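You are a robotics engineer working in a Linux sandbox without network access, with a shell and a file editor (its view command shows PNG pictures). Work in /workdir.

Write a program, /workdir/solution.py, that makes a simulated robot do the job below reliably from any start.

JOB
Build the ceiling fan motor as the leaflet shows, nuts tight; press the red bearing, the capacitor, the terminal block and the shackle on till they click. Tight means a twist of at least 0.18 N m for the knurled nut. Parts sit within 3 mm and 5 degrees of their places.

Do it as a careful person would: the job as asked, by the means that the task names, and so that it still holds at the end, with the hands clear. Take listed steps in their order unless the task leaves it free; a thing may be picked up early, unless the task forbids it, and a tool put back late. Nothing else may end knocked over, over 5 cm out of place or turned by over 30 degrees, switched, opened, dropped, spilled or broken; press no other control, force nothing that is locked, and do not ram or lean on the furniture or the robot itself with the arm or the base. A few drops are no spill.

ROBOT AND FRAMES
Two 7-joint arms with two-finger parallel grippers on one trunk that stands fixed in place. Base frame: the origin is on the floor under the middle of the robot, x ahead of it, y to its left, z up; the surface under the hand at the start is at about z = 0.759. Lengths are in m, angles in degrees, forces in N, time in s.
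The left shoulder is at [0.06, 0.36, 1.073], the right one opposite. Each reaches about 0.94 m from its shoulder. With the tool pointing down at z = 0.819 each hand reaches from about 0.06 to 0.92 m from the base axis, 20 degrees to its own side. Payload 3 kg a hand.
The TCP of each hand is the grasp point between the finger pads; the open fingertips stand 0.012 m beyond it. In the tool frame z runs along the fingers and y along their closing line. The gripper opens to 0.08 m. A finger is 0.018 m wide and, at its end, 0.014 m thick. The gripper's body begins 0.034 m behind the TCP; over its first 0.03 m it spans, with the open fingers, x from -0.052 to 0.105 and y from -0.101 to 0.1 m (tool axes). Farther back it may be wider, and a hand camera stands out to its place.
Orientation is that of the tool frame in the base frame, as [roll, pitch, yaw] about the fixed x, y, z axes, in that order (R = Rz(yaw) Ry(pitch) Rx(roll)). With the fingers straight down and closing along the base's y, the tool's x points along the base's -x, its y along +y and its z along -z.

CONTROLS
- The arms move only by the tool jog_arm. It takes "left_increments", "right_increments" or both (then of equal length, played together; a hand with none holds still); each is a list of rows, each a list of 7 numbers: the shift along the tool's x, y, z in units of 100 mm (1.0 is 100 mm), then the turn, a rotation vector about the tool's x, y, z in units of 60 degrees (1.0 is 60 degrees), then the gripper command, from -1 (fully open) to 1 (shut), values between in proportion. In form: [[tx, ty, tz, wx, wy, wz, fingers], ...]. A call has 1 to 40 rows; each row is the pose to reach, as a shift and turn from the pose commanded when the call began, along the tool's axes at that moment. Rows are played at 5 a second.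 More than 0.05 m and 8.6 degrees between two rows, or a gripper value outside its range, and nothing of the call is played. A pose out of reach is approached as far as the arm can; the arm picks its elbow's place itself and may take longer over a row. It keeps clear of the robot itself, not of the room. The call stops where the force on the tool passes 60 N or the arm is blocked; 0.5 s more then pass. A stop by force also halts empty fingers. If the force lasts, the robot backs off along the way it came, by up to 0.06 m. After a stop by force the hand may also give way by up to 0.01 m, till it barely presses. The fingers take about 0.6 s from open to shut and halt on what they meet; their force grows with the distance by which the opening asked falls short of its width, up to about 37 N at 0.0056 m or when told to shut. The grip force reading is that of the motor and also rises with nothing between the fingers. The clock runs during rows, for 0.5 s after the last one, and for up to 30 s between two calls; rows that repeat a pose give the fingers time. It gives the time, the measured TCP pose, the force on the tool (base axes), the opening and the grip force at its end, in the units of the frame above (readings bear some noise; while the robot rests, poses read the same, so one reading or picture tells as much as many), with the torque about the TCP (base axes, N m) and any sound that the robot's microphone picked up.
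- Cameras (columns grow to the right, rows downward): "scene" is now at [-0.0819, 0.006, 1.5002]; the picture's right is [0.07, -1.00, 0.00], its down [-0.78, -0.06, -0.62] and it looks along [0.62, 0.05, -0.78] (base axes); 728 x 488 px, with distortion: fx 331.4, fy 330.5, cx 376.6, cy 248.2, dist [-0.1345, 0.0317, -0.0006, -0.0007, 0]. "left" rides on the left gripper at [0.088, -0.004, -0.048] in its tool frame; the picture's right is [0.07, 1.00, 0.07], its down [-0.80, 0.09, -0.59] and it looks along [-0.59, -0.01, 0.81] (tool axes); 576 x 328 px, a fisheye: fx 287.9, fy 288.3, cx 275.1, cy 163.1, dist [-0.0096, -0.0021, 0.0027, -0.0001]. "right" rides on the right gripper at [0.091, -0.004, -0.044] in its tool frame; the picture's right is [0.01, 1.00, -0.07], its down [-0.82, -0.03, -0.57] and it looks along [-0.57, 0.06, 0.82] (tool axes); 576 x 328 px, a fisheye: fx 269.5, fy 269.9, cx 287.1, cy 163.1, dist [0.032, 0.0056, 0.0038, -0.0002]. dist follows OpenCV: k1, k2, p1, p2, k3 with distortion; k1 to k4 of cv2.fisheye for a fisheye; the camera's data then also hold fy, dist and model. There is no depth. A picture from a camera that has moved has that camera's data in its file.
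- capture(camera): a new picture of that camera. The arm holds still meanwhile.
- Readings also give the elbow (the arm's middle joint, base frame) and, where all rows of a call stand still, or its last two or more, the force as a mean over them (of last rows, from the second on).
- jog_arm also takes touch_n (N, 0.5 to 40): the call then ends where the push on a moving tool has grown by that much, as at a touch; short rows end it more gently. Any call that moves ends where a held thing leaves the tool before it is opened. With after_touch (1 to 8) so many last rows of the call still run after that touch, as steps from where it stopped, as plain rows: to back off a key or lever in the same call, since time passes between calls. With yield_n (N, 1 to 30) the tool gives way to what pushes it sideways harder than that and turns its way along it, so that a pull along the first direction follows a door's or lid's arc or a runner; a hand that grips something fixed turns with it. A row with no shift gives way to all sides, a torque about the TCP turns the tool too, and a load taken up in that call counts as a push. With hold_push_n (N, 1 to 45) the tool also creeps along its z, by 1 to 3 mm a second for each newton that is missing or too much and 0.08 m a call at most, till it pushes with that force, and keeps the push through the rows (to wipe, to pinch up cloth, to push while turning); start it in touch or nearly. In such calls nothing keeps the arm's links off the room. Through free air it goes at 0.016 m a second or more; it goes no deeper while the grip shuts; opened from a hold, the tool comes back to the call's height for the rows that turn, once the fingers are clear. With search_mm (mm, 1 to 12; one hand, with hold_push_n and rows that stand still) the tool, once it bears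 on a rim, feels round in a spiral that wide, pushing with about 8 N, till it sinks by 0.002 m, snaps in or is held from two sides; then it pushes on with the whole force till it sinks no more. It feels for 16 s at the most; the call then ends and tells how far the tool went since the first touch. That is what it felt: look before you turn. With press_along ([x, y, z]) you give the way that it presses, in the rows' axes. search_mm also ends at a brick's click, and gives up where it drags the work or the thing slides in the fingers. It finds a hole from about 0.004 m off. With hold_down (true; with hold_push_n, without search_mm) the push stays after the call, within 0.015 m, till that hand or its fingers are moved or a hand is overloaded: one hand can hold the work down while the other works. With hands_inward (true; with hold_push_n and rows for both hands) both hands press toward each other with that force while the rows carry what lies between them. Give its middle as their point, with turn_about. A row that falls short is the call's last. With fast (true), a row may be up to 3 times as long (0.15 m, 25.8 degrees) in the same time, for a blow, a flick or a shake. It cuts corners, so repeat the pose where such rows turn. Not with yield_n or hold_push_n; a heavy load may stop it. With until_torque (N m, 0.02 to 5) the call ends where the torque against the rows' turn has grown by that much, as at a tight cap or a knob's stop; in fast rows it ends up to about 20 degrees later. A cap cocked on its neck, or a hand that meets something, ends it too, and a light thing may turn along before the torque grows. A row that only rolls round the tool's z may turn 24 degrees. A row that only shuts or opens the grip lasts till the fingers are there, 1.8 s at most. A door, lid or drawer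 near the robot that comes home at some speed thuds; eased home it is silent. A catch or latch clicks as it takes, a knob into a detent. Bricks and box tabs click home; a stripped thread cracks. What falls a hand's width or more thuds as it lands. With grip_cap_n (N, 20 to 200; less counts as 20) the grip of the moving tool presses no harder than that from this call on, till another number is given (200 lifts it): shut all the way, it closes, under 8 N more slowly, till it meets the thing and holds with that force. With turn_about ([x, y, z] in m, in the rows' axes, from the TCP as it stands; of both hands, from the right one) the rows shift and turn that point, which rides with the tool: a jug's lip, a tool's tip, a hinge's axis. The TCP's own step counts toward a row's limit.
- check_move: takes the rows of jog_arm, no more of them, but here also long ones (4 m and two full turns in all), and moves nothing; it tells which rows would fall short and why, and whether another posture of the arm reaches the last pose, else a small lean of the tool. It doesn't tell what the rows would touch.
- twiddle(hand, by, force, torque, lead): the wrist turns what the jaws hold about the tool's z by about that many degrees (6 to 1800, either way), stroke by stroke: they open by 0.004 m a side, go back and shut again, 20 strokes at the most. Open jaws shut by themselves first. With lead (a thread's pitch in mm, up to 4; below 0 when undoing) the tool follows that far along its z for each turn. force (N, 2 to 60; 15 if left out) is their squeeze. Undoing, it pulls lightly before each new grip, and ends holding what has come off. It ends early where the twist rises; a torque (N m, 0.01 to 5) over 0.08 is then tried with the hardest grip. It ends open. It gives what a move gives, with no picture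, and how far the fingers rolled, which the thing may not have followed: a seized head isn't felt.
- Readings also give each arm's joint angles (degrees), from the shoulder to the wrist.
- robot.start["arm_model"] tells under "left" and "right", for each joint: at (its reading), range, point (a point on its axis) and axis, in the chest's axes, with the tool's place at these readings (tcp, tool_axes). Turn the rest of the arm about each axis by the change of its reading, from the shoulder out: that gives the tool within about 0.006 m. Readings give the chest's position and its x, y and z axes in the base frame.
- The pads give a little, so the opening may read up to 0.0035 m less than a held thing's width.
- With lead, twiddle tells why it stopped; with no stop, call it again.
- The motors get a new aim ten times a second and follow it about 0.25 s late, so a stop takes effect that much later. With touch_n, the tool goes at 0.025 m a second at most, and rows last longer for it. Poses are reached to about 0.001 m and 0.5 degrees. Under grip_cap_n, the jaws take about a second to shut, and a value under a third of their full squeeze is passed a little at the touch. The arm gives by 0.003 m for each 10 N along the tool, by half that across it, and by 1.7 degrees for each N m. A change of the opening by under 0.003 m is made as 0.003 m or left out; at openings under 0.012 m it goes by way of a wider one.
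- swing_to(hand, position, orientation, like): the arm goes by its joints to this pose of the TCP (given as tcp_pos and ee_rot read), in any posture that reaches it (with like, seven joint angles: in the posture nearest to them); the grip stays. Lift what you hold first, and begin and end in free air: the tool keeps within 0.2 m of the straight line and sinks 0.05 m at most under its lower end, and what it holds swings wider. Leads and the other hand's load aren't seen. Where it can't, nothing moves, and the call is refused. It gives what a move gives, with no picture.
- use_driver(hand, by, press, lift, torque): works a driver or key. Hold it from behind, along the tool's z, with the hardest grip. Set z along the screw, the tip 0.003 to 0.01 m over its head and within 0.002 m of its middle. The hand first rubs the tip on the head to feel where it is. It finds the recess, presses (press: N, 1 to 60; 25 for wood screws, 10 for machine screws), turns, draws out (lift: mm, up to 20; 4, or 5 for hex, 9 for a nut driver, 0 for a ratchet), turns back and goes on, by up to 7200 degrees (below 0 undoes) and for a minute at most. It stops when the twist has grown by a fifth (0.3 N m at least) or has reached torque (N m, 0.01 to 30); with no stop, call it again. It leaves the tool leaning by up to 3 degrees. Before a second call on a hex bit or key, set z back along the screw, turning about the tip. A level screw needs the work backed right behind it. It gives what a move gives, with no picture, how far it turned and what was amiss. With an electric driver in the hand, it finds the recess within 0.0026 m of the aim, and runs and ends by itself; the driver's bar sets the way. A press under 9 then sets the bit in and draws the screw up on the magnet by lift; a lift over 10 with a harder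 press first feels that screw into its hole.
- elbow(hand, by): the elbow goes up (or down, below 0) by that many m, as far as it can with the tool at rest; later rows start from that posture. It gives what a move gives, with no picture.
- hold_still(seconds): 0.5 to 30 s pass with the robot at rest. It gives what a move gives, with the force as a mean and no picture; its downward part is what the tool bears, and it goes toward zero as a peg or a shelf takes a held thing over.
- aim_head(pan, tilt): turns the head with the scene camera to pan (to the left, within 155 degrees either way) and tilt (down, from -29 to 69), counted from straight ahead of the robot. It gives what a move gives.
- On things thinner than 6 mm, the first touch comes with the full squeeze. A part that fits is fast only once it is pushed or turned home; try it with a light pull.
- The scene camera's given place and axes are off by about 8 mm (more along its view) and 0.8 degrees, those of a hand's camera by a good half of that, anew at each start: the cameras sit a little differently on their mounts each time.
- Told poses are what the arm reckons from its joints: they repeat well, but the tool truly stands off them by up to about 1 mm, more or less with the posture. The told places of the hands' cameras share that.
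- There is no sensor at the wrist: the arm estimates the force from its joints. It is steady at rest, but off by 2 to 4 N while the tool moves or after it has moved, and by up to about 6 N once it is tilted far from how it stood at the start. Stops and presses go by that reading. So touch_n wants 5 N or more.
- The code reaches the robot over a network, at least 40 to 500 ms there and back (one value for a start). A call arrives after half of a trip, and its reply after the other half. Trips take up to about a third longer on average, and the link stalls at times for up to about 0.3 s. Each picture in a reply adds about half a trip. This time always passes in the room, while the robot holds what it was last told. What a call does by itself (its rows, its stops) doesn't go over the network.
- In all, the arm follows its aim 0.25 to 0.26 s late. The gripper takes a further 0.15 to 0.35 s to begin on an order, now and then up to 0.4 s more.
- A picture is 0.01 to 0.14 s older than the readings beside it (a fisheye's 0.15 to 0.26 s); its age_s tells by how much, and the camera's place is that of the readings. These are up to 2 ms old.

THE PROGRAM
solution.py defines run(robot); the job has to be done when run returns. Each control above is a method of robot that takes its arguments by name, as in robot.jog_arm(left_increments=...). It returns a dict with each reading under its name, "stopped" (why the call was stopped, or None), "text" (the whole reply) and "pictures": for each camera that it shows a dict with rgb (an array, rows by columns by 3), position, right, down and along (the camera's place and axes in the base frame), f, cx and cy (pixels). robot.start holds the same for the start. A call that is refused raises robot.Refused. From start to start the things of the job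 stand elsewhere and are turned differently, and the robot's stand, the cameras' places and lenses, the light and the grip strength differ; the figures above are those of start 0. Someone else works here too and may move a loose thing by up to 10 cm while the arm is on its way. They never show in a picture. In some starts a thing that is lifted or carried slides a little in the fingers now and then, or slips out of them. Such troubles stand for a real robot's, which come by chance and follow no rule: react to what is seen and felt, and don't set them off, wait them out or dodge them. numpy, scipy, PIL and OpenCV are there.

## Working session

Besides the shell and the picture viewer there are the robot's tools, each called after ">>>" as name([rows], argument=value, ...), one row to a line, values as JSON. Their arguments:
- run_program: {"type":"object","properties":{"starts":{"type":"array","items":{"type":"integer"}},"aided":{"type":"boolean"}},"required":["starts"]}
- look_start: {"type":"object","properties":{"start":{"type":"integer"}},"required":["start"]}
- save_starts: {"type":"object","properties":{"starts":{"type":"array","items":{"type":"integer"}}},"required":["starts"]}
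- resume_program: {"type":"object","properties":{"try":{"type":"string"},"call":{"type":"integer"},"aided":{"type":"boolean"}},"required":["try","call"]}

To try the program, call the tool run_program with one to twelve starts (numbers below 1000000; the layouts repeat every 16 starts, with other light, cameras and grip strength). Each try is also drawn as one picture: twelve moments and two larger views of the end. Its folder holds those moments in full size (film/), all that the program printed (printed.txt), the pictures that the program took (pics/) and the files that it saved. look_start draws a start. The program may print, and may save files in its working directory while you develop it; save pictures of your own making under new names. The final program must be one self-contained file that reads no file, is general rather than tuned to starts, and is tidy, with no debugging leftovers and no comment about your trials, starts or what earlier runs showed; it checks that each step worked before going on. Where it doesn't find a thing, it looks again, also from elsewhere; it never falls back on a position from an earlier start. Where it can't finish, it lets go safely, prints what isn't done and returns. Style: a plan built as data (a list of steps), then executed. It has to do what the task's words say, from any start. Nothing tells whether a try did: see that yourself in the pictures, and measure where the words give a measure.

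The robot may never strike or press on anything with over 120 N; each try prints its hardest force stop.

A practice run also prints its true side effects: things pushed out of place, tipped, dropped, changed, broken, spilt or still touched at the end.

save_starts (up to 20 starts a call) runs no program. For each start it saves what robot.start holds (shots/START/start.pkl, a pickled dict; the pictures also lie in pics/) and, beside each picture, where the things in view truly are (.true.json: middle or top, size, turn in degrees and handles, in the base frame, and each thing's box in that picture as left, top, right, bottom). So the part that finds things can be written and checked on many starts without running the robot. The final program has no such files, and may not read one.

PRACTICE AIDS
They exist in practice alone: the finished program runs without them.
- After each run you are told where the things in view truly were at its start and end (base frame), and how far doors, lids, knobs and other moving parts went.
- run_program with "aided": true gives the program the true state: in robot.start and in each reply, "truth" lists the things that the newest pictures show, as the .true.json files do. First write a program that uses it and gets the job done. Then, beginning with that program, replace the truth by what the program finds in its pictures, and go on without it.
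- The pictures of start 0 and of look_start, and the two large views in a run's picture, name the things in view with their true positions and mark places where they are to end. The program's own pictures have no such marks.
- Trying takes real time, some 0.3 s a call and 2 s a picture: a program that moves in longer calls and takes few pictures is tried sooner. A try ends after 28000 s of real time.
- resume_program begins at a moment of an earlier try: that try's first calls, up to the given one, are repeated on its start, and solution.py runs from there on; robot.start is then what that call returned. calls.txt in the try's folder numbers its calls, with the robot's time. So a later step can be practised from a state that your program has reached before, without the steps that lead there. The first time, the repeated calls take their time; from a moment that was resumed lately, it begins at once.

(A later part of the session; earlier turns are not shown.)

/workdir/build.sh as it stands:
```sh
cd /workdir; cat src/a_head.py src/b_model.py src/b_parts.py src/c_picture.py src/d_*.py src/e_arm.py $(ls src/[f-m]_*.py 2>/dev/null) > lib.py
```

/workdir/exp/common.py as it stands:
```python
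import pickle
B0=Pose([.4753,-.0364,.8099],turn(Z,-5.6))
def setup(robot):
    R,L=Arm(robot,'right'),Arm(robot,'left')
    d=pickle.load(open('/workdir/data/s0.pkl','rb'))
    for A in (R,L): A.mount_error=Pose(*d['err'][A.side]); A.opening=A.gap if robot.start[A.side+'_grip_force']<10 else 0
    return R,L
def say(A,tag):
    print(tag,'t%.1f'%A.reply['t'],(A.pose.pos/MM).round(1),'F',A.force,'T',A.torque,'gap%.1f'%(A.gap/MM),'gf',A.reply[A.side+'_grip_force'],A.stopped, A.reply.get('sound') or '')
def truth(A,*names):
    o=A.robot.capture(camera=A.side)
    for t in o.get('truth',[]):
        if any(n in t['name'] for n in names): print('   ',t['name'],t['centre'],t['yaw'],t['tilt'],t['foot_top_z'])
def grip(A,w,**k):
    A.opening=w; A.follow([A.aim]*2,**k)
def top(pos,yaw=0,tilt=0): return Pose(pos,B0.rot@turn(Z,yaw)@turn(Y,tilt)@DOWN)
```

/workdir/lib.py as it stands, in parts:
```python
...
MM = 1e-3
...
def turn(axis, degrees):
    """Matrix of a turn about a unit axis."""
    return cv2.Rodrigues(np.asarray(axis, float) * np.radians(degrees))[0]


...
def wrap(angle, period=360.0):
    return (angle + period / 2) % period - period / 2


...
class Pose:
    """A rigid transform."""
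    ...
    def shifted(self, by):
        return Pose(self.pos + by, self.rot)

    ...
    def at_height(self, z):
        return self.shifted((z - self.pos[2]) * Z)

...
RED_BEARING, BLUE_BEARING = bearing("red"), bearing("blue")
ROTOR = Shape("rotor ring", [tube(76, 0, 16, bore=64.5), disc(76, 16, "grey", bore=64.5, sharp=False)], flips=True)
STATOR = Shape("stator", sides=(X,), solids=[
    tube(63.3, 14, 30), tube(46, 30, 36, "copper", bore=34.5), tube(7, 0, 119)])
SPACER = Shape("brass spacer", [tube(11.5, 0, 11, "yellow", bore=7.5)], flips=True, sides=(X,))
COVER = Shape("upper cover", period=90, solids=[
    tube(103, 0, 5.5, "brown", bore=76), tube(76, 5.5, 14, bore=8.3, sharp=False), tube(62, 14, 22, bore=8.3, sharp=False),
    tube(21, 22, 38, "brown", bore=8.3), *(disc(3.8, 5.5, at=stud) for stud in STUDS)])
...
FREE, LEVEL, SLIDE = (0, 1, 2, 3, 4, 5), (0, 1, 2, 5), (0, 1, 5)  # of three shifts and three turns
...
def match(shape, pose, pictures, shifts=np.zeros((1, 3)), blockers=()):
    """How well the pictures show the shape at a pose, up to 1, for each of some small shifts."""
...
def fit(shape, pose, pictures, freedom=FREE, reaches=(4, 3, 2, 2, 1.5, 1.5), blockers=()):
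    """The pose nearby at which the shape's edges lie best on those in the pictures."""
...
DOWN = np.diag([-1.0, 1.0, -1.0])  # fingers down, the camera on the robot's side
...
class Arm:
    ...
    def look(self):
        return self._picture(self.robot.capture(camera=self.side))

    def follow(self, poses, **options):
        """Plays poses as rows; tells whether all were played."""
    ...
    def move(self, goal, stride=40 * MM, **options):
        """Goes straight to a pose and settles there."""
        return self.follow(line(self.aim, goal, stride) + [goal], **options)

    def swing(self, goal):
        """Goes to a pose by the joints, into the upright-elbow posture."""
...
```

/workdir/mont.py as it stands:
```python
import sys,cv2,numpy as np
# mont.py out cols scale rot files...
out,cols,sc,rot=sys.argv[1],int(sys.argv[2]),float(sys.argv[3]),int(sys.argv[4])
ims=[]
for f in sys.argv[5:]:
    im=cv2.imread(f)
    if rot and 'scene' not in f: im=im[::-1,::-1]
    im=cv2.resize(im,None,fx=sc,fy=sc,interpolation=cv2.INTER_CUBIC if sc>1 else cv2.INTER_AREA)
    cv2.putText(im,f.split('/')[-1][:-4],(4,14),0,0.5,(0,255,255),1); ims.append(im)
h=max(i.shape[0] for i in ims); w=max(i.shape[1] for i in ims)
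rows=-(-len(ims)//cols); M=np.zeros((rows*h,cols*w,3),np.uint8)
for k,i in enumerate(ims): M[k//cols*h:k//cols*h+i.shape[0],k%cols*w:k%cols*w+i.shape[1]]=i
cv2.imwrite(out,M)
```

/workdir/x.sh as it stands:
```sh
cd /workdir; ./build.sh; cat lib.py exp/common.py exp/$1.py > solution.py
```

>>> run_program(starts=[0], aided=true)

```text
start 0: the program ran to its end; ended at 42 s after 31 calls; force stops 0; side effects: none; picture: runs/007_start0/film.png
truly, at the start (base frame, m): rotor ring middle [0.569, -0.259, 0.776], turned -96.0 degrees; rewound stator middle [0.555, -0.429, 0.828], turned -96.0 degrees; brass spacer middle [0.443, -0.31, 0.773], turned -96.0 degrees; blue sealed bearing middle [0.449, -0.255, 0.773], turned -96.0 degrees; upper motor cover middle [0.51, 0.423, 0.787], turned -36.0 degrees; red fibre washer middle [0.567, 0.161, 0.777], turned 171.0 degrees; red fibre washer middle [0.557, 0.118, 0.777], turned -160.0 degrees; red fibre washer middle [0.52, 0.168, 0.777], turned 171.0 degrees; red fibre washer middle [0.51, 0.12, 0.777], turned -15.0 degrees; black nylon collar middle [0.357, -0.503, 0.771], turned -64.0 degrees; capacitor carrier middle [0.377, -0.243, 0.786], turned -96.0 degrees; red sealed bearing middle [0.455, -0.195, 0.773], turned -96.0 degrees; knurled nut middle [0.409, 0.229, 0.779], turned 176.0 degrees; knurled nut middle [0.355, 0.126, 0.779], turned 67.0 degrees; knurled nut middle [0.367, 0.192, 0.779], turned -47.0 degrees; knurled nut middle [0.368, 0.151, 0.779], turned -144.0 degrees
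truly, at the end (base frame, m): rotor ring middle [0.569, -0.259, 0.776], turned -96.0 degrees; rewound stator middle [0.555, -0.429, 0.828], turned -96.0 degrees; brass spacer middle [0.443, -0.31, 0.773], turned -96.0 degrees; blue sealed bearing middle [0.449, -0.255, 0.773], turned -96.0 degrees; upper motor cover middle [0.51, 0.423, 0.787], turned -36.0 degrees; red fibre washer middle [0.567, 0.161, 0.777], turned 171.0 degrees; red fibre washer middle [0.557, 0.118, 0.777], turned -160.0 degrees; red fibre washer middle [0.52, 0.168, 0.777], turned 171.0 degrees; red fibre washer middle [0.51, 0.12, 0.777], turned -15.0 degrees; black nylon collar middle [0.357, -0.503, 0.771], turned -64.0 degrees; capacitor carrier middle [0.377, -0.243, 0.786], turned -96.0 degrees; red sealed bearing middle [0.475, -0.036, 0.791], turned -96.0 degrees; knurled nut middle [0.409, 0.229, 0.779], turned 176.0 degrees; knurled nut middle [0.355, 0.126, 0.779], turned 67.0 degrees; knurled nut middle [0.367, 0.192, 0.779], turned -47.0 degrees; knurled nut middle [0.368, 0.151, 0.779], turned -144.0 degrees
.0 0 [0.787, 0.797]
push15 t31.6 [475.9 -36.  808.6] F [-3.2 -3.8 13.9] T [0.04 0.14 0.14] gap0.0 gf 28.5 None 
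ngles: [27.1, 24.2, 9.9, 131.2, -9.6, 25.3, 50.3]
right_elbow: [0.235, -0.2548, 1.328]
right joints allow a turn about the tool's z of: [120.0, -290.0]
chest position: [-0.0005, 0.0, 1.073]
chest axes: [[1.0, 0.0, 0.0003], [0.0, 1.0, 0.0], [-0.0003, 0.0, 1.0]]
head pan, tilt: [4.1, 51.3]
heard: snap
    red sealed bearing [0.475, -0.036, 0.791] -96.0 0 [0.786, 0.796]
push25 t34.2 [476.1 -35.6 808.5] F [-6.5 -4.3 25. ] T [0.   0.24 0.09] gap0.0 gf 28.9 None 
ight_joint angles: [27.1, 24.3, 9.8, 131.1, -9.6, 25.3, 50.3]
right_elbow: [0.235, -0.2548, 1.328]
right joints allow a turn about the tool's z of: [120.0, -290.0]
chest position: [-0.0007, 0.0, 1.073]
chest axes: [[1.0, 0.0, 0.0005], [0.0, 1.0, 0.0], [-0.0005, 0.0, 1.0]]
head pan, tilt: [4.1, 51.3]
    red sealed bearing [0.475, -0.036, 0.791] -96.0 0 [0.786, 0.796]
push35 t36.8 [475.8 -35.2 808.4] F [-7.1 -5.8 34. ] T [-0.08  0.29  0.13] gap0.0 gf 28.1 None 
gles: [27.2, 24.3, 9.8, 131.0, -9.6, 25.3, 50.4]
right_elbow: [0.2351, -0.2539, 1.3281]
right joints allow a turn about the tool's z of: [120.0, -290.0]
chest position: [-0.0007, -0.0001, 1.073]
chest axes: [[1.0, 0.0, 0.0007], [0.0, 1.0, 0.0001], [-0.0007, -0.0001, 1.0]]
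head pan, tilt: [4.1, 51.3]
    red sealed bearing [0.475, -0.036, 0.791] -96.0 0 [0.786, 0.796]
push45 t39.3 [475.9 -34.5 808.4] F [-9.6 -5.6 43. ] T [-0.11  0.37  0.07] gap0.0 gf 28.5 None 
ngles: [27.3, 24.4, 9.8, 130.9, -9.6, 25.3, 50.5]
right_elbow: [0.2351, -0.254, 1.3271]
right joints allow a turn about the tool's z of: [120.0, -290.0]
chest position: [-0.0008, -0.0001, 1.073]
chest axes: [[1.0, 0.0, 0.0009], [0.0, 1.0, 0.0001], [-0.0009, -0.0001, 1.0]]
head pan, tilt: [4.1, 51.3]
    red sealed bearing [0.475, -0.036, 0.791] -96.0 0 [0.786, 0.796]
['stopped', 'text', 't', 'left_tcp_pos', 'left_ee_rot', 'left_force', 'left_mean force', 'left_wrist_torque', 'left_finger_gap', 'left_grip_force', 'left_joint angles', 'left_elbow', 'right_tcp_pos', 'right_ee_rot', 'right_force', 'right_mean force', 'right_wrist_torque', 'right_finger_gap', 'right_grip_force', 'right_joint angles', 'right_elbow', "right joints allow a turn about the tool's z of", 'chest position', 'chest axes', 'head pan, tilt', 'truth', 'pictures']
up t41.3 [475.6 -36.7 849.7] F [1.  0.7 0.7] T [0.   0.23 0.07] gap0.0 gf 28.8 None 
    red sealed bearing [0.475, -0.036, 0.791] -96.0 0 [0.786, 0.796]
```

```bash
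cd /workdir && grep -v -E "^(left_|chest|head|right_joint|right_elbow|right joints)" runs/007_start0/printed.txt | head -50
```

```text
[ 0.45456192 -0.19508918  0.76781579]
over t8.3 [ 455.  -194.6  807.7] F [-0.2 -1.4  1.3] T [ 0.2  -0.08  0.19] gap50.0 gf 0.0 None 
down t9.5 [ 454.3 -195.1  784.4] F [-0.4  0.4  0.3] T [-0.04 -0.1   0.1 ] gap50.0 gf 0.1 None 
grip t11.2 [ 454.2 -195.1  784.5] F [-0.7  0.2  0.3] T [-0.02 -0.13  0.09] gap33.8 gf 37.0 None 
t: 11.2
right_tcp_pos: [0.4542, -0.1951, 0.7845]
right_ee_rot: [179.8, 0.1, 174.6]
right_force: [-0.7, 0.2, 0.3]
right_mean force: [-0.52, 0.21, 0.37]
right_wrist_torque: [-0.02, -0.13, 0.09]
right_finger_gap: 0.0338
right_grip_force: 37.0
up t12.8 [ 454.6 -195.1  880.6] F [ 0.9 -1.3 -0.2] T [0.09 0.18 0.1 ] gap33.8 gf 36.7 None 
    red sealed bearing [0.455, -0.195, 0.868] -96.0 0 [0.863, 0.873]
over seat t16.9 [475.1 -36.9 810.6] F [-0.3 -1.   0.1] T [0.16 0.06 0.12] gap33.8 gf 37.0 None 
    red sealed bearing [0.475, -0.037, 0.799] -96.0 0 [0.794, 0.804]
touch t20.4 [475.2 -36.6 804.1] F [-0.3 -0.3  0.7] T [0.13 0.02 0.23] gap33.8 gf 37.2 stopped in row 11 (right hand): the force on the tool changed by as much as was asked; the commanded pose now lies on the row's line, as far along as the tool got 
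t: 20.4
right_tcp_pos: [0.4752, -0.0366, 0.8041]
right_ee_rot: [-179.9, 0.0, 174.5]
right_force: [-0.3, -0.3, 0.7]
right_wrist_torque: [0.13, 0.02, 0.23]
right_finger_gap: 0.0338
right_grip_force: 37.2
stopped in row 11 (right hand): the force on the tool changed by as much as was asked; the commanded pose now lies on the row's line, as far along as the tool got
    red sealed bearing [0.475, -0.036, 0.792] -96.0 0 [0.787, 0.797]
open t22.4 [475.2 -36.6 804.1] F [-0.2 -0.1  0.2] T [0.12 0.04 0.23] gap44.6 gf 0.1 None 
    red sealed bearing [0.475, -0.036, 0.792] -96.0 0 [0.787, 0.797]
shut t25.8 [475.2 -36.3 818.7] F [-0.4  0.  -1. ] T [-0.01  0.1   0.19] gap0.0 gf 28.6 None 
touch t29.0 [475.3 -36.4 809.5] F [-0.9 -0.5  2.5] T [-0.03 -0.04  0.18] gap0.0 gf 28.6 stopped in row 12 (right hand): the force on the tool changed by as much as was asked; the commanded pose now lies on the row's line, as far along as the tool got 
    red sealed bearing [0.476, -0.036, 0.792] -96.0 0 [0.787, 0.797]
push15 t31.6 [475.9 -36.  808.6] F [-3.2 -3.8 13.9] T [0.04 0.14 0.14] gap0.0 gf 28.5 None 
ngles: [27.1, 24.2, 9.9, 131.2, -9.6, 25.3, 50.3]
heard: snap
    red sealed bearing [0.475, -0.036, 0.791] -96.0 0 [0.786, 0.796]
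push25 t34.2 [476.1 -35.6 808.5] F [-6.5 -4.3 25. ] T [0.   0.24 0.09] gap0.0 gf 28.9 None 
ight_joint angles: [27.1, 24.3, 9.8, 131.1, -9.6, 25.3, 50.3]
    red sealed bearing [0.475, -0.036, 0.791] -96.0 0 [0.786, 0.796]
push35 t36.8 [475.8 -35.2 808.4] F [-7.1 -5.8 34. ] T [-0.08  0.29  0.13] gap0.0 gf 28.1 None 
gles: [27.2, 24.3, 9.8, 131.0, -9.6, 25.3, 50.4]
    red sealed bearing [0.475, -0.036, 0.791] -96.0 0 [0.786, 0.796]
push45 t39.3 [475.9 -34.5 808.4] F [-9.6 -5.6 43. ] T [-0.11  0.37  0.07] gap0.0 gf 28.5 None 
ngles: [27.3, 24.4, 9.8, 130.9, -9.6, 25.3, 50.5]
    red sealed bearing [0.475, -0.036, 0.791] -96.0 0 [0.786, 0.796]
['stopped', 'text', 't', 'left_tcp_pos', 'left_ee_rot', 'left_force', 'left_mean force', 'left_wrist_torque', 'left_finger_gap', 'left_grip_force', 'left_joint angles', 'left_elbow', 'right_tcp_pos', 'right_ee_rot', 'right_force', 'right_mean force', 'right_wrist_torque', 'right_finger_gap', 'right_grip_force', 'right_joint angles', 'right_elbow', "right joints allow a turn about the tool's z of", 'chest position', 'chest axes', 'head pan, tilt', 'truth', 'pictures']
up t41.3 [475.6 -36.7 849.7] F [1.  0.7 0.7] T [0.   0.23 0.07] gap0.0 gf 28.8 None 
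    red sealed bearing [0.475, -0.036, 0.791] -96.0 0 [0.786, 0.796]
```

```bash
cd /workdir && python - <<'EOF'
import re
s=open('exp/common.py').read()
s=s.replace("A.stopped, A.reply.get('sound') or '')","(A.stopped or '')[:60],[l for l in A.reply['text'].split('\\n') if not l.startswith(('left','right','t:','chest','head pan','stopped in'))])")
s+='''
def settle(A,goal,n=3):
    for i in range(n):
        e=goal.pos-A.pose.pos
        if np.linalg.norm(e)<.00015: break
        A.follow([A.aim.shifted(e)])
def locate(A,shape,pos,yaw=0,h=.06,free=LEVEL,rot=None,yaws=(0,40)):
    pos=np.array(pos); pics=[]
    for k,y in enumerate(yaws):
        g=top(pos+Z*(shape.height+h),yaw+y*A.inward)
        if k==0: A.swing(g)
        A.move(g); pics.append(A.look())
    P=fit(shape,Pose(pos,rot),pics,free); print(shape.name,(P.pos/MM).round(1),round(P.yaw,1),round(P.tilt,1),match(shape,P,pics).round(2)); return P
'''
open('exp/common.py','w').write(s)
EOF
cat > exp/e2.py <<'EOF'
def run(robot):
    R,L=setup(robot)
    R.move(R.aim.at_height(.92)); grip(R,.08)
    P=locate(R,ROTOR,[.569,-.259,.768],h=.11)
    off=B0.rot@Y*.07025
    R.opening=.03; R.move(top(P.pos+off+Z*.06)); R.move(top(P.pos+off+Z*.0225)); grip(R,0); say(R,'rotor')
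    R.move(R.aim.at_height(.89)); say(R,'up'); truth(R,'rotor')
    g=top(B0.pos+off+Z*(.0225+.004)); R.move(g.at_height(.89)); R.move(g); settle(R,g); say(R,'over'); truth(R,'rotor')
    R.move(R.aim.shifted(-Z*.016),1*MM,touch_n=8); say(R,'touch'); truth(R,'rotor')
    grip(R,.025); R.move(R.aim.at_height(.95)); truth(R,'rotor'); grip(R,.08)
    P=locate(R,STATOR,[.555,-.429,.768],h=.03)
    R.opening=.04; g=top(P.pos+Z*.105); R.move(g.shifted(Z*.04)); R.move(g); settle(R,g); grip(R,0); say(R,'stator')
    R.move(R.aim.at_height(.97)); say(R,'up'); truth(R,'stator')
    g=top(B0.pos).at_height(.7965+.105+.003); R.move(g.at_height(.97)); R.move(g); settle(R,g); say(R,'over'); truth(R,'stator')
    R.move(R.aim.shifted(-Z*.02),1*MM,touch_n=12); say(R,'touch'); truth(R,'stator')
    grip(R,.04); R.move(R.aim.at_height(.95)); truth(R,'stator'); grip(R,.08)
    for shape,pos,nm in ((SPACER,[.443,-.31,.768],'spacer'),(BLUE_BEARING,[.449,-.255,.768],'blue')):
        R.move(top(pos).at_height(.95)); P=locate(R,shape,pos,h=.05)
        R.opening=2*shape.radius+.012; g=top(P.pos+Z*.0135); R.move(g.shifted(Z*.03)); R.move(g); settle(R,g); grip(R,0); say(R,nm)
        R.move(R.aim.at_height(.95)); g=top(B0.pos).at_height(.905+.0135+.003); R.move(g.at_height(.95)); R.move(g); settle(R,g); say(R,'over'); truth(R,nm)
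        R.move(R.aim.shifted(-Z*.06),1*MM,touch_n=8); say(R,'touch'); truth(R,nm)
        grip(R,2*shape.radius+.012); say(R,'open'); R.move(R.aim.at_height(.95)); say(R,'up'); truth(R,nm,'stator'); grip(R,.08)
    R.swing(Pose([.47,-.3,1.0],DOWN))
    P=locate(L,COVER,[.51,.423,.768],h=.1,rot=turn(Z,-36))
    y=wrap(P.yaw-B0.yaw,90); print(y)
    L.opening=.06; g=top(P.pos+Z*.0365,y); L.move(g.shifted(Z*.04)); L.move(g); settle(L,g); grip(L,0); say(L,'cover')
    L.move(L.aim.at_height(.97)); say(L,'up'); truth(L,'cover')
    g=top(B0.pos).at_height(.905+.0365+.003); L.move(g.at_height(.97)); L.move(g); settle(L,g); say(L,'over'); truth(L,'cover')
    L.move(L.aim.shifted(-Z*.08),1*MM,touch_n=8); say(L,'touch'); truth(L,'cover')
    grip(L,.06); say(L,'open'); L.move(L.aim.at_height(.97)); say(L,'up'); truth(L,'cover','stator'); grip(L,.08)
EOF
./x.sh e2
```

```text
(no output)
```

>>> resume_program(try="007_start0", call=31, aided=true)

```text
start 0: the program crashed; ended at 42 s after 0 calls; force stops 0; side effects: none; picture: runs/008_start0/film.png
truly, at the start (base frame, m): rotor ring middle [0.569, -0.259, 0.776], turned -96.0 degrees; rewound stator middle [0.555, -0.429, 0.828], turned -96.0 degrees; brass spacer middle [0.443, -0.31, 0.773], turned -96.0 degrees; blue sealed bearing middle [0.449, -0.255, 0.773], turned -96.0 degrees; upper motor cover middle [0.51, 0.423, 0.787], turned -36.0 degrees; red fibre washer middle [0.567, 0.161, 0.777], turned 171.0 degrees; red fibre washer middle [0.557, 0.118, 0.777], turned -160.0 degrees; red fibre washer middle [0.52, 0.168, 0.777], turned 171.0 degrees; red fibre washer middle [0.51, 0.12, 0.777], turned -15.0 degrees; black nylon collar middle [0.357, -0.503, 0.771], turned -64.0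 degrees; capacitor carrier middle [0.377, -0.243, 0.786], turned -96.0 degrees; red sealed bearing middle [0.455, -0.195, 0.773], turned -96.0 degrees; knurled nut middle [0.409, 0.229, 0.779], turned 176.0 degrees; knurled nut middle [0.355, 0.126, 0.779], turned 67.0 degrees; knurled nut middle [0.367, 0.192, 0.779], turned -47.0 degrees; knurled nut middle [0.368, 0.151, 0.779], turned -144.0 degrees
truly, at the end (base frame, m): rotor ring middle [0.569, -0.259, 0.776], turned -96.0 degrees; rewound stator middle [0.555, -0.429, 0.828], turned -96.0 degrees; brass spacer middle [0.443, -0.31, 0.773], turned -96.0 degrees; blue sealed bearing middle [0.449, -0.255, 0.773], turned -96.0 degrees; upper motor cover middle [0.51, 0.423, 0.787], turned -36.0 degrees; red fibre washer middle [0.567, 0.161, 0.777], turned 171.0 degrees; red fibre washer middle [0.557, 0.118, 0.777], turned -160.0 degrees; red fibre washer middle [0.52, 0.168, 0.777], turned 171.0 degrees; red fibre washer middle [0.51, 0.12, 0.777], turned -15.0 degrees; black nylon collar middle [0.357, -0.503, 0.771], turned -64.0 degrees; capacitor carrier middle [0.377, -0.243, 0.786], turned -96.0 degrees; red sealed bearing middle [0.475, -0.036, 0.791], turned -96.0 degrees; knurled nut middle [0.409, 0.229, 0.779], turned 176.0 degrees; knurled nut middle [0.355, 0.126, 0.779], turned 67.0 degrees; knurled nut middle [0.367, 0.192, 0.779], turned -47.0 degrees; knurled nut middle [0.368, 0.151, 0.779], turned -144.0 degrees
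Traceback (most recent call last):
  File "solution.py", line 749, in run
    R,L=setup(robot)
        ~~~~~^^^^^^^
  File "solution.py", line 722, in setup
    R,L=Arm(robot,'right'),Arm(robot,'left')
                           ~~~^^^^^^^^^^^^^^
  File "solution.py", line 654, in __init__
    self.told_mount = self.pose.inverse() @ self._picture(start).told
                                            ~~~~~~~~~~~~~^^^^^^^
  File "solution.py", line 667, in _picture
    return Picture(reply["pictures"][self.side], self.mount_error, self.pose, self.gap)
                   ~~~~~~~~~~~~~~~~~^^^^^^^^^^^
KeyError: 'left'
```

```bash
cd /workdir && sed -i 's/self.pose.inverse() @ self._picture(start).told/self.pose.inverse() @ self.look().told/' src/e_arm.py && ./x.sh e2
```

```text
(no output)
```

>>> resume_program(try="007_start0", call=30, aided=true)

```text
start 0: the program ran to its end; ended at 239 s after 128 calls; force stops 2, the hardest at 84 N; side effects: none; picture: runs/009_start0/film.png
truly, at the start (base frame, m): rotor ring middle [0.569, -0.259, 0.776], turned -96.0 degrees; rewound stator middle [0.555, -0.429, 0.828], turned -96.0 degrees; brass spacer middle [0.443, -0.31, 0.773], turned -96.0 degrees; blue sealed bearing middle [0.449, -0.255, 0.773], turned -96.0 degrees; upper motor cover middle [0.51, 0.423, 0.787], turned -36.0 degrees; red fibre washer middle [0.567, 0.161, 0.777], turned 171.0 degrees; red fibre washer middle [0.557, 0.118, 0.777], turned -160.0 degrees; red fibre washer middle [0.52, 0.168, 0.777], turned 171.0 degrees; red fibre washer middle [0.51, 0.12, 0.777], turned -15.0 degrees; black nylon collar middle [0.357, -0.503, 0.771], turned -64.0 degrees; capacitor carrier middle [0.377, -0.243, 0.786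], turned -96.0 degrees; red sealed bearing middle [0.455, -0.195, 0.773], turned -96.0 degrees; knurled nut middle [0.409, 0.229, 0.779], turned 176.0 degrees; knurled nut middle [0.355, 0.126, 0.779], turned 67.0 degrees; knurled nut middle [0.367, 0.192, 0.779], turned -47.0 degrees; knurled nut middle [0.368, 0.151, 0.779], turned -144.0 degrees
truly, at the end (base frame, m): rotor ring middle [0.569, -0.258, 0.776], turned -96.0 degrees; rewound stator middle [0.475, -0.036, 0.847], turned -95.0 degrees; blue sealed bearing middle [0.475, -0.036, 0.904], turned -96.0 degrees; upper motor cover middle [0.475, -0.036, 0.9], turned -5.0 degrees; red fibre washer middle [0.567, 0.161, 0.777], turned 171.0 degrees; red fibre washer middle [0.52, 0.168, 0.777], turned 171.0 degrees; black nylon collar middle [0.357, -0.503, 0.771], turned -64.0 degrees; capacitor carrier middle [0.376, -0.243, 0.786], turned -96.0 degrees; knurled nut middle [0.409, 0.229, 0.779], turned 176.0 degrees; knurled nut middle [0.355, 0.126, 0.779], turned 67.0 degrees; knurled nut middle [0.367, 0.192, 0.779], turned -47.0 degrees; knurled nut middle [0.368, 0.151, 0.779], turned -144.0 degrees; can capacitor middle [0.422, -0.368, 0.782], turned -39.0 degrees; terminal block middle [0.459, -0.405, 0.777], turned -152.0 degrees; hanging shackle middle [0.446, -0.47, 0.78], turned -156.0 degrees; lower motor cover middle [0.475, -0.036, 0.806], turned -96.0 degrees
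6.5 950.1] F [-0.9 -1.2  0.5] T [ 0.26 -0.04  0.14] gap35.3 gf 0.1  ['stops so far: 2, the hardest at 84 N']
    rewound stator [0.475, -0.036, 0.847] -95.0 0 [0.787, 0.906]
    brass spacer [0.476, -0.036, 0.823] -102.0 0 [0.817, 0.828]
blue bearing [ 448.5 -254.9  767.8] 2.4 0.0 [0.74]
blue t179.7 [ 449.  -255.   781.3] F [-1.5  0.2  1.9] T [-0.16 -0.17  0.16] gap33.8 gf 36.5  ['stops so far: 2, the hardest at 84 N']
over t188.6 [475.3 -36.6 921.6] F [-0.2  0.2  0.9] T [-0.03  0.07  0.21] gap33.8 gf 37.3  ['stops so far: 2, the hardest at 84 N']
    blue sealed bearing [0.475, -0.036, 0.913] -96.0 0 [0.908, 0.918]
touch t192.8 [475.7 -36.4 912.1] F [-0.3 -0.1  0.9] T [-0.07 -0.02  0.3 ] gap33.8 gf 36.9 stopped in row 14 (right hand): the force on the tool change ['stops so far: 2, the hardest at 84 N']
    blue sealed bearing [0.475, -0.036, 0.904] -96.0 0 [0.899, 0.909]
open t195.0 [475.7 -36.4 912.1] F [-0.7  0.1  1.5] T [-0.05 -0.05  0.3 ] gap47.2 gf 0.0  ['stops so far: 2, the hardest at 84 N']
up t196.2 [475.9 -36.5 950.6] F [ 0.1 -0.4  0.8] T [-0.02  0.09  0.19] gap47.2 gf 0.1  ['stops so far: 2, the hardest at 84 N']
    rewound stator [0.475, -0.036, 0.847] -95.0 0 [0.787, 0.906]
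    blue sealed bearing [0.475, -0.036, 0.904] -96.0 0 [0.899, 0.909]
upper cover [510.5 422.7 768.8] -36.0 0.0 [0.76]
-30.41930575658172
cover t215.8 [511.  422.3 804.8] F [1.9 1.  0.1] T [0.01 0.17 0.03] gap46.1 gf 37.3  ['stops so far: 2, the hardest at 84 N']
up t217.9 [510.9 422.8 969.5] F [ 1.1  0.5 -4.3] T [-0.06  0.13  0.05] gap46.1 gf 36.9  ['stops so far: 2, the hardest at 84 N']
    upper motor cover [0.51, 0.423, 0.952] -36.0 0 [0.933, 0.971]
over t226.2 [474.5 -35.9 944.8] F [ 1.6  0.4 -5.5] T [ 0.04  0.1  -0.06] gap46.1 gf 37.2  ['stops so far: 2, the hardest at 84 N']
    upper motor cover [0.474, -0.036, 0.927] -5.0 0 [0.908, 0.946]
touch t233.6 [474.8 -36.3 918.1] F [ 0.8  0.9 -1.9] T [0.04 0.1  0.07] gap46.1 gf 36.7 stopped in row 30 (left hand): the force on the tool changed ['stops so far: 2, the hardest at 84 N']
    upper motor cover [0.475, -0.036, 0.9] -5.0 0 [0.881, 0.92]
open t235.7 [474.8 -36.3 918.1] F [0.8 0.7 0.9] T [0.07 0.12 0.07] gap59.8 gf 0.1  ['stops so far: 2, the hardest at 84 N']
up t237.1 [474.8 -36.5 970.2] F [ 0.6  0.  -0.4] T [ 0.01  0.17 -0.08] gap59.8 gf 0.0  ['stops so far: 2, the hardest at 84 N']
    rewound stator [0.475, -0.036, 0.847] -95.0 0 [0.787, 0.906]
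    upper motor cover [0.475, -0.036, 0.9] -5.0 0 [0.881, 0.92]
```

```bash
cd /workdir && cut -c1-170 runs/009_start0/printed.txt | head -32; ls runs/009_start0/pics | grep png | tr '\n' ' '; head -30 runs/009_start0/calls.txt | cut -c1-200
```

```text
rotor ring [ 569.1 -258.5  766.7] 0.1 0.0 [0.7]
rotor t58.8 [ 576.  -188.6  789.5] F [-0.4 -2.3  0.9] T [ 0.2  -0.19  0.13] gap11.5 gf 37.5  []
up t60.2 [ 575.9 -189.1  889.1] F [-1.1  1.4 -0.1] T [-0.09 -0.03  0.09] gap0.0 gf 29.4 stopped in row 4 (right hand): the held thing left the tool; []
    rotor ring [0.569, -0.258, 0.776] -96.0 0 [0.768, 0.784]
over t67.9 [481.8  33.8 836.9] F [ 0.3 -0.5 -0.1] T [ 0.15 -0.1   0.14] gap0.0 gf 29.1  []
    rotor ring [0.569, -0.258, 0.776] -96.0 0 [0.768, 0.784]
touch t73.2 [482.9  33.5 822.4] F [0.2 0.6 2.5] T [-0.13  0.06  0.2 ] gap0.0 gf 28.8 stopped in row 18 (right hand): the force on the tool change []
    rotor ring [0.569, -0.258, 0.776] -96.0 0 [0.768, 0.784]
    rotor ring [0.569, -0.258, 0.776] -96.0 0 [0.768, 0.784]
stator [ 555.1 -429.   767.7] -0.1 0.0 [0.4]
stator t96.2 [ 554.6 -429.4  873. ] F [-0.7  0.   1. ] T [ 0.29 -0.22  0.22] gap14.0 gf 36.8  []
up t98.0 [ 555.1 -429.5  969.5] F [  0.5   1.4 -14.4] T [-0.13  0.15  0.05] gap14.0 gf 37.0  []
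    rewound stator [0.556, -0.429, 0.924] -96.0 1 [0.863, 0.985]
over t106.5 [474.4 -36.4 905.1] F [  0.6  -0.1 -14.5] T [0.02 0.05 0.2 ] gap14.0 gf 37.0  []
    rewound stator [0.475, -0.036, 0.86] -96.0 1 [0.799, 0.92]
touch t111.9 [474.5 -36.4 891.9] F [  0.7  -1.2 -12.9] T [0.21 0.1  0.24] gap14.0 gf 36.8 stopped in row 20 (right hand): the force on the tool change []
    rewound stator [0.475, -0.036, 0.847] -96.0 0 [0.786, 0.907]
    rewound stator [0.476, -0.037, 0.847] -95.0 0 [0.787, 0.906]
brass spacer [ 444.  -309.3  766.8] 0.2 0.0 [0.62]
spacer t134.6 [ 444.7 -307.6  780.8] F [-1.   0.6 -0.1] T [ 0.03 -0.01  0.17] gap22.0 gf 37.2  ['stops so far: 2, the hardest at 84 N']
over t143.7 [475.2 -36.3 921.7] F [0.2 0.3 0.9] T [0.03 0.07 0.15] gap22.0 gf 37.0  ['stops so far: 2, the hardest at 84 N']
    brass spacer [0.474, -0.036, 0.914] -96.0 1 [0.909, 0.92]
touch t156.9 [476.3 -36.5 872. ] F [ 0.2 -1.4  0.1] T [0.16 0.15 0.25] gap22.0 gf 37.1 stopped in row 15 (right hand): the force on the tool change ['stops so far: 2, the
    brass spacer [0.475, -0.036, 0.865] -96.0 1 [0.859, 0.87]
open t159.0 [475.3 -36.5 871.9] F [-0.3 -1.3  0.3] T [0.22 0.08 0.25] gap35.3 gf 0.0  ['stops so far: 2, the hardest at 84 N']
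up t160.5 [475.7 -36.5 950.1] F [-0.9 -1.2  0.5] T [ 0.26 -0.04  0.14] gap35.3 gf 0.1  ['stops so far: 2, the hardest at 84 N']
    rewound stator [0.475, -0.036, 0.847] -95.0 0 [0.787, 0.906]
    brass spacer [0.476, -0.036, 0.823] -102.0 0 [0.817, 0.828]
blue bearing [ 448.5 -254.9  767.8] 2.4 0.0 [0.74]
blue t179.7 [ 449.  -255.   781.3] F [-1.5  0.2  1.9] T [-0.16 -0.17  0.16] gap33.8 gf 36.5  ['stops so far: 2, the hardest at 84 N']
over t188.6 [475.3 -36.6 921.6] F [-0.2  0.2  0.9] T [-0.03  0.07  0.21] gap33.8 gf 37.3  ['stops so far: 2, the hardest at 84 N']
    blue sealed bearing [0.475, -0.036, 0.913] -96.0 0 [0.908, 0.918]
039_right.png 040_left.png 046_right.png 049_right.png 055_right.png 062_right.png 065_right.png 068_right.png 073_right.png 076_right.png 086_right.png 093_right.png 096_right.png 099_right.png 105_right.png 107_right.png 122_right.png 127_right.png 130_right.png 136_right.png 138_right.png 153_right.png 155_right.png 159_right.png 164_left.png 167_left.png 176_left.png 182_left.png 185_left.png 188_left.png 1 1.9 s swing_to
2 3.6 s swing_to
3 4.0 s capture
4 6.0 s jog_arm
5 6.3 s capture
6 8.3 s jog_arm
7 9.5 s jog_arm
8 11.2 s jog_arm
9 12.8 s jog_arm
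10 13.2 s capture
11 15.5 s jog_arm
12 16.9 s jog_arm
13 17.3 s capture
14 20.4 s jog_arm
15 20.8 s capture
16 22.4 s jog_arm
17 22.8 s capture
18 24.1 s jog_arm
19 25.8 s jog_arm
20 29.0 s jog_arm
21 29.4 s capture
22 31.6 s jog_arm
23 31.9 s capture
24 34.2 s jog_arm
25 34.6 s capture
26 36.8 s jog_arm
27 37.1 s capture
28 39.3 s jog_arm
29 39.7 s capture
30 41.3 s jog_arm
```

View /workdir/runs/009_start0/film.png

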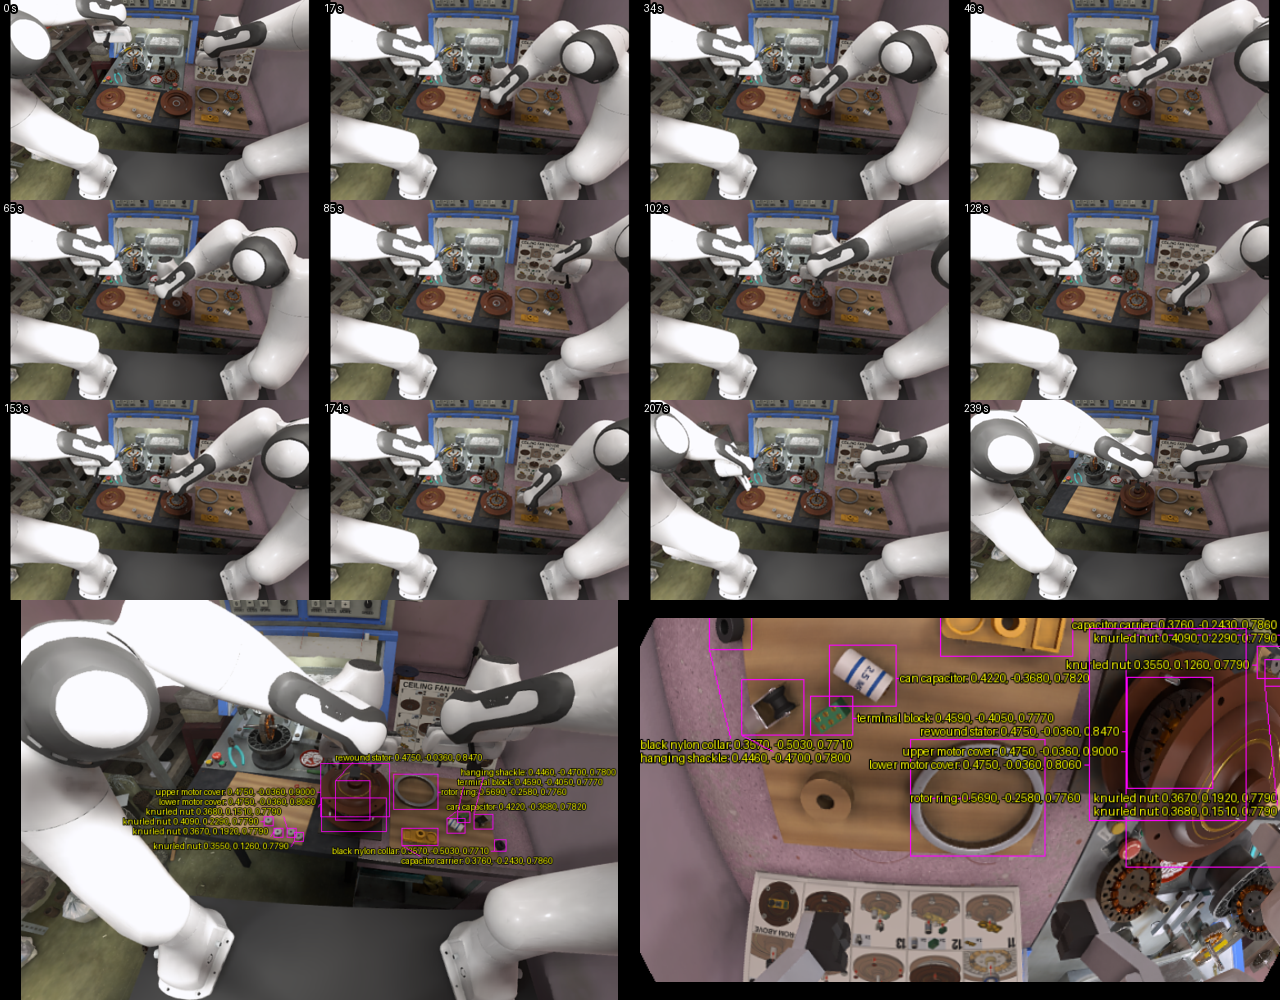

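```bash
cd /workdir && sed -n 150,160p runs/009_start0/calls.txt; R=runs/009_start0/pics; python mont.py v/a.png 2 1.4 1 $R/099_right.png $R/122_right.png $R/127_right.png $R/153_right.png $R/155_right.png $R/159_right.png
```

```text
150 225.2 s jog_arm
151 226.2 s jog_arm
152 226.5 s capture
153 233.6 s jog_arm
154 233.9 s capture
155 235.7 s jog_arm
156 237.1 s jog_arm
157 237.5 s capture
158 239.2 s jog_arm
```

View /workdir/v/a.png

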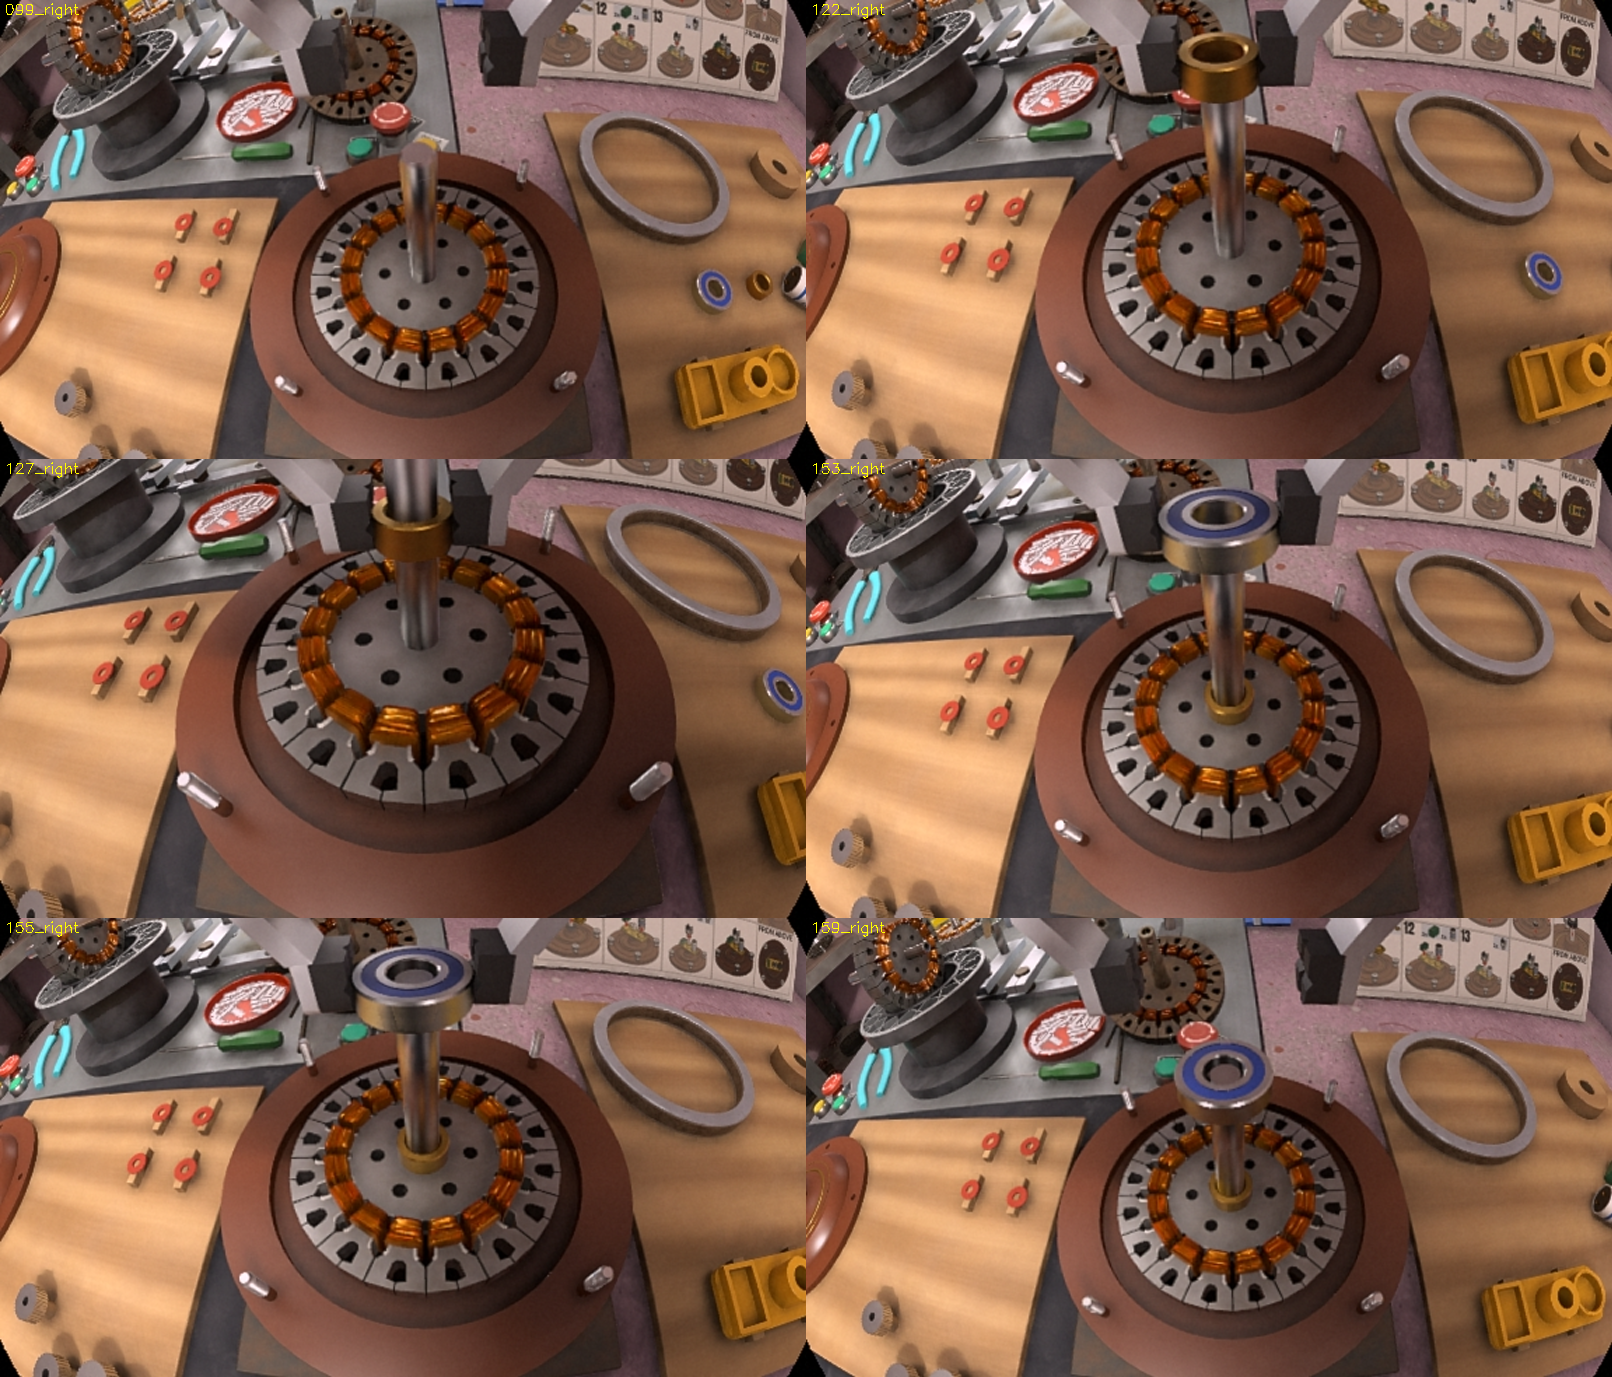

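```bash
cd /workdir && sed -i "s/'head pan','stopped in'/'head pan','stopped in','stops so'/" exp/common.py && cat > exp/e3.py <<'EOF'
def run(robot):
    R,L=setup(robot); say(R,'start')
    for k in range(10):
        R.move(R.aim.shifted(-Z*.003),1*MM,touch_n=30); say(R,'touch')
    truth(R,'blue')
    grip(R,.047); say(R,'open'); R.move(R.aim.at_height(.95)); truth(R,'blue','stator')
EOF
./x.sh e3
```

```text
(no output)
```

>>> resume_program(try="009_start0", call=123, aided=true)

```text
start 0: the program ran to its end; ended at 202 s after 16 calls; force stops 1, the hardest at 70 N; side effects: none; picture: runs/010_start0/film.png
truly, at the start (base frame, m): rotor ring middle [0.569, -0.259, 0.776], turned -96.0 degrees; rewound stator middle [0.555, -0.429, 0.828], turned -96.0 degrees; brass spacer middle [0.443, -0.31, 0.773], turned -96.0 degrees; blue sealed bearing middle [0.449, -0.255, 0.773], turned -96.0 degrees; upper motor cover middle [0.51, 0.423, 0.787], turned -36.0 degrees; red fibre washer middle [0.567, 0.161, 0.777], turned 171.0 degrees; red fibre washer middle [0.557, 0.118, 0.777], turned -160.0 degrees; red fibre washer middle [0.52, 0.168, 0.777], turned 171.0 degrees; red fibre washer middle [0.51, 0.12, 0.777], turned -15.0 degrees; black nylon collar middle [0.357, -0.503, 0.771], turned -64.0 degrees; capacitor carrier middle [0.377, -0.243, 0.786], turned -96.0 degrees; red sealed bearing middle [0.455, -0.195, 0.773], turned -96.0 degrees; knurled nut middle [0.409, 0.229, 0.779], turned 176.0 degrees; knurled nut middle [0.355, 0.126, 0.779], turned 67.0 degrees; knurled nut middle [0.367, 0.192, 0.779], turned -47.0 degrees; knurled nut middle [0.368, 0.151, 0.779], turned -144.0 degrees
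truly, at the end (base frame, m): rotor ring middle [0.569, -0.26, 0.776], turned -96.0 degrees; rewound stator middle [0.476, -0.036, 0.847], turned -96.0 degrees; brass spacer middle [0.433, -0.197, 0.779], turned 46.0 degrees; blue sealed bearing middle [0.476, -0.036, 0.886], turned -95.0 degrees; upper motor cover middle [0.51, 0.423, 0.787], turned -36.0 degrees; red fibre washer middle [0.567, 0.161, 0.777], turned 171.0 degrees; red fibre washer middle [0.557, 0.118, 0.777], turned -160.0 degrees; red fibre washer middle [0.52, 0.168, 0.777], turned 171.0 degrees; red fibre washer middle [0.51, 0.12, 0.777], turned -15.0 degrees; black nylon collar middle [0.357, -0.506, 0.771], turned -67.0 degrees; capacitor carrier middle [0.371, -0.271, 0.786], turned -102.0 degrees; knurled nut middle [0.409, 0.229, 0.779], turned 176.0 degrees; knurled nut middle [0.355, 0.126, 0.779], turned 67.0 degrees; knurled nut middle [0.367, 0.192, 0.779], turned -47.0 degrees; knurled nut middle [0.368, 0.151, 0.779], turned -144.0 degrees; can capacitor middle [0.427, -0.373, 0.782], turned -40.0 degrees
start t177.7 [475.1 -36.4 921.5] F [-1.2  0.3  0. ] T [-0.09 -0.19  0.2 ] gap33.8 gf 37.7  []
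touch t180.6 [475.2 -36.5 918.4] F [-0.7  0.5  0.5] T [-0.12 -0.14  0.32] gap33.8 gf 37.1  []
touch t182.4 [475.3 -36.2 916.5] F [-0.8  0.3  2.7] T [-0.14 -0.24  0.25] gap33.8 gf 36.8  []
touch t184.3 [475.6 -36.3 914.4] F [-0.3 -0.4  5. ] T [-0.05 -0.12  0.21] gap33.8 gf 37.3  []
touch t186.1 [475.5 -36.  912.5] F [ 0.3 -1.4  6.7] T [ 0.1  -0.14  0.19] gap33.8 gf 36.9  []
touch t188.2 [475.4 -36.1 910.2] F [ 0.7 -2.   8.2] T [0.07 0.15 0.26] gap33.8 gf 36.9  []
touch t190.0 [475.5 -36.  907.1] F [ 1.  -1.9  7.5] T [0.09 0.16 0.22] gap33.8 gf 37.2  []
touch t191.9 [475.6 -36.1 904. ] F [ 1.7 -1.6  8. ] T [0.05 0.14 0.3 ] gap33.8 gf 36.8  []
touch t193.7 [475.6 -36.  900.8] F [ 0.4 -0.1  8.8] T [-0.11  0.01  0.38] gap33.8 gf 36.6  []
touch t195.5 [475.4 -35.9 898.4] F [ 0.5 -1.2  8.6] T [0.13 0.07 0.32] gap33.8 gf 37.4  []
touch t197.4 [475.9 -36.  894.2] F [-1.  -2.   8.7] T [0.17 0.04 0.32] gap33.8 gf 37.2  []
    blue sealed bearing [0.476, -0.036, 0.886] -95.0 0 [0.881, 0.891]
open t199.7 [475.8 -36.1 894.1] F [ 0.1 -0.9  1.1] T [0.2  0.04 0.32] gap47.2 gf 0.1  []
    rewound stator [0.476, -0.036, 0.847] -96.0 0 [0.787, 0.906]
    blue sealed bearing [0.476, -0.036, 0.886] -95.0 0 [0.881, 0.891]
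```

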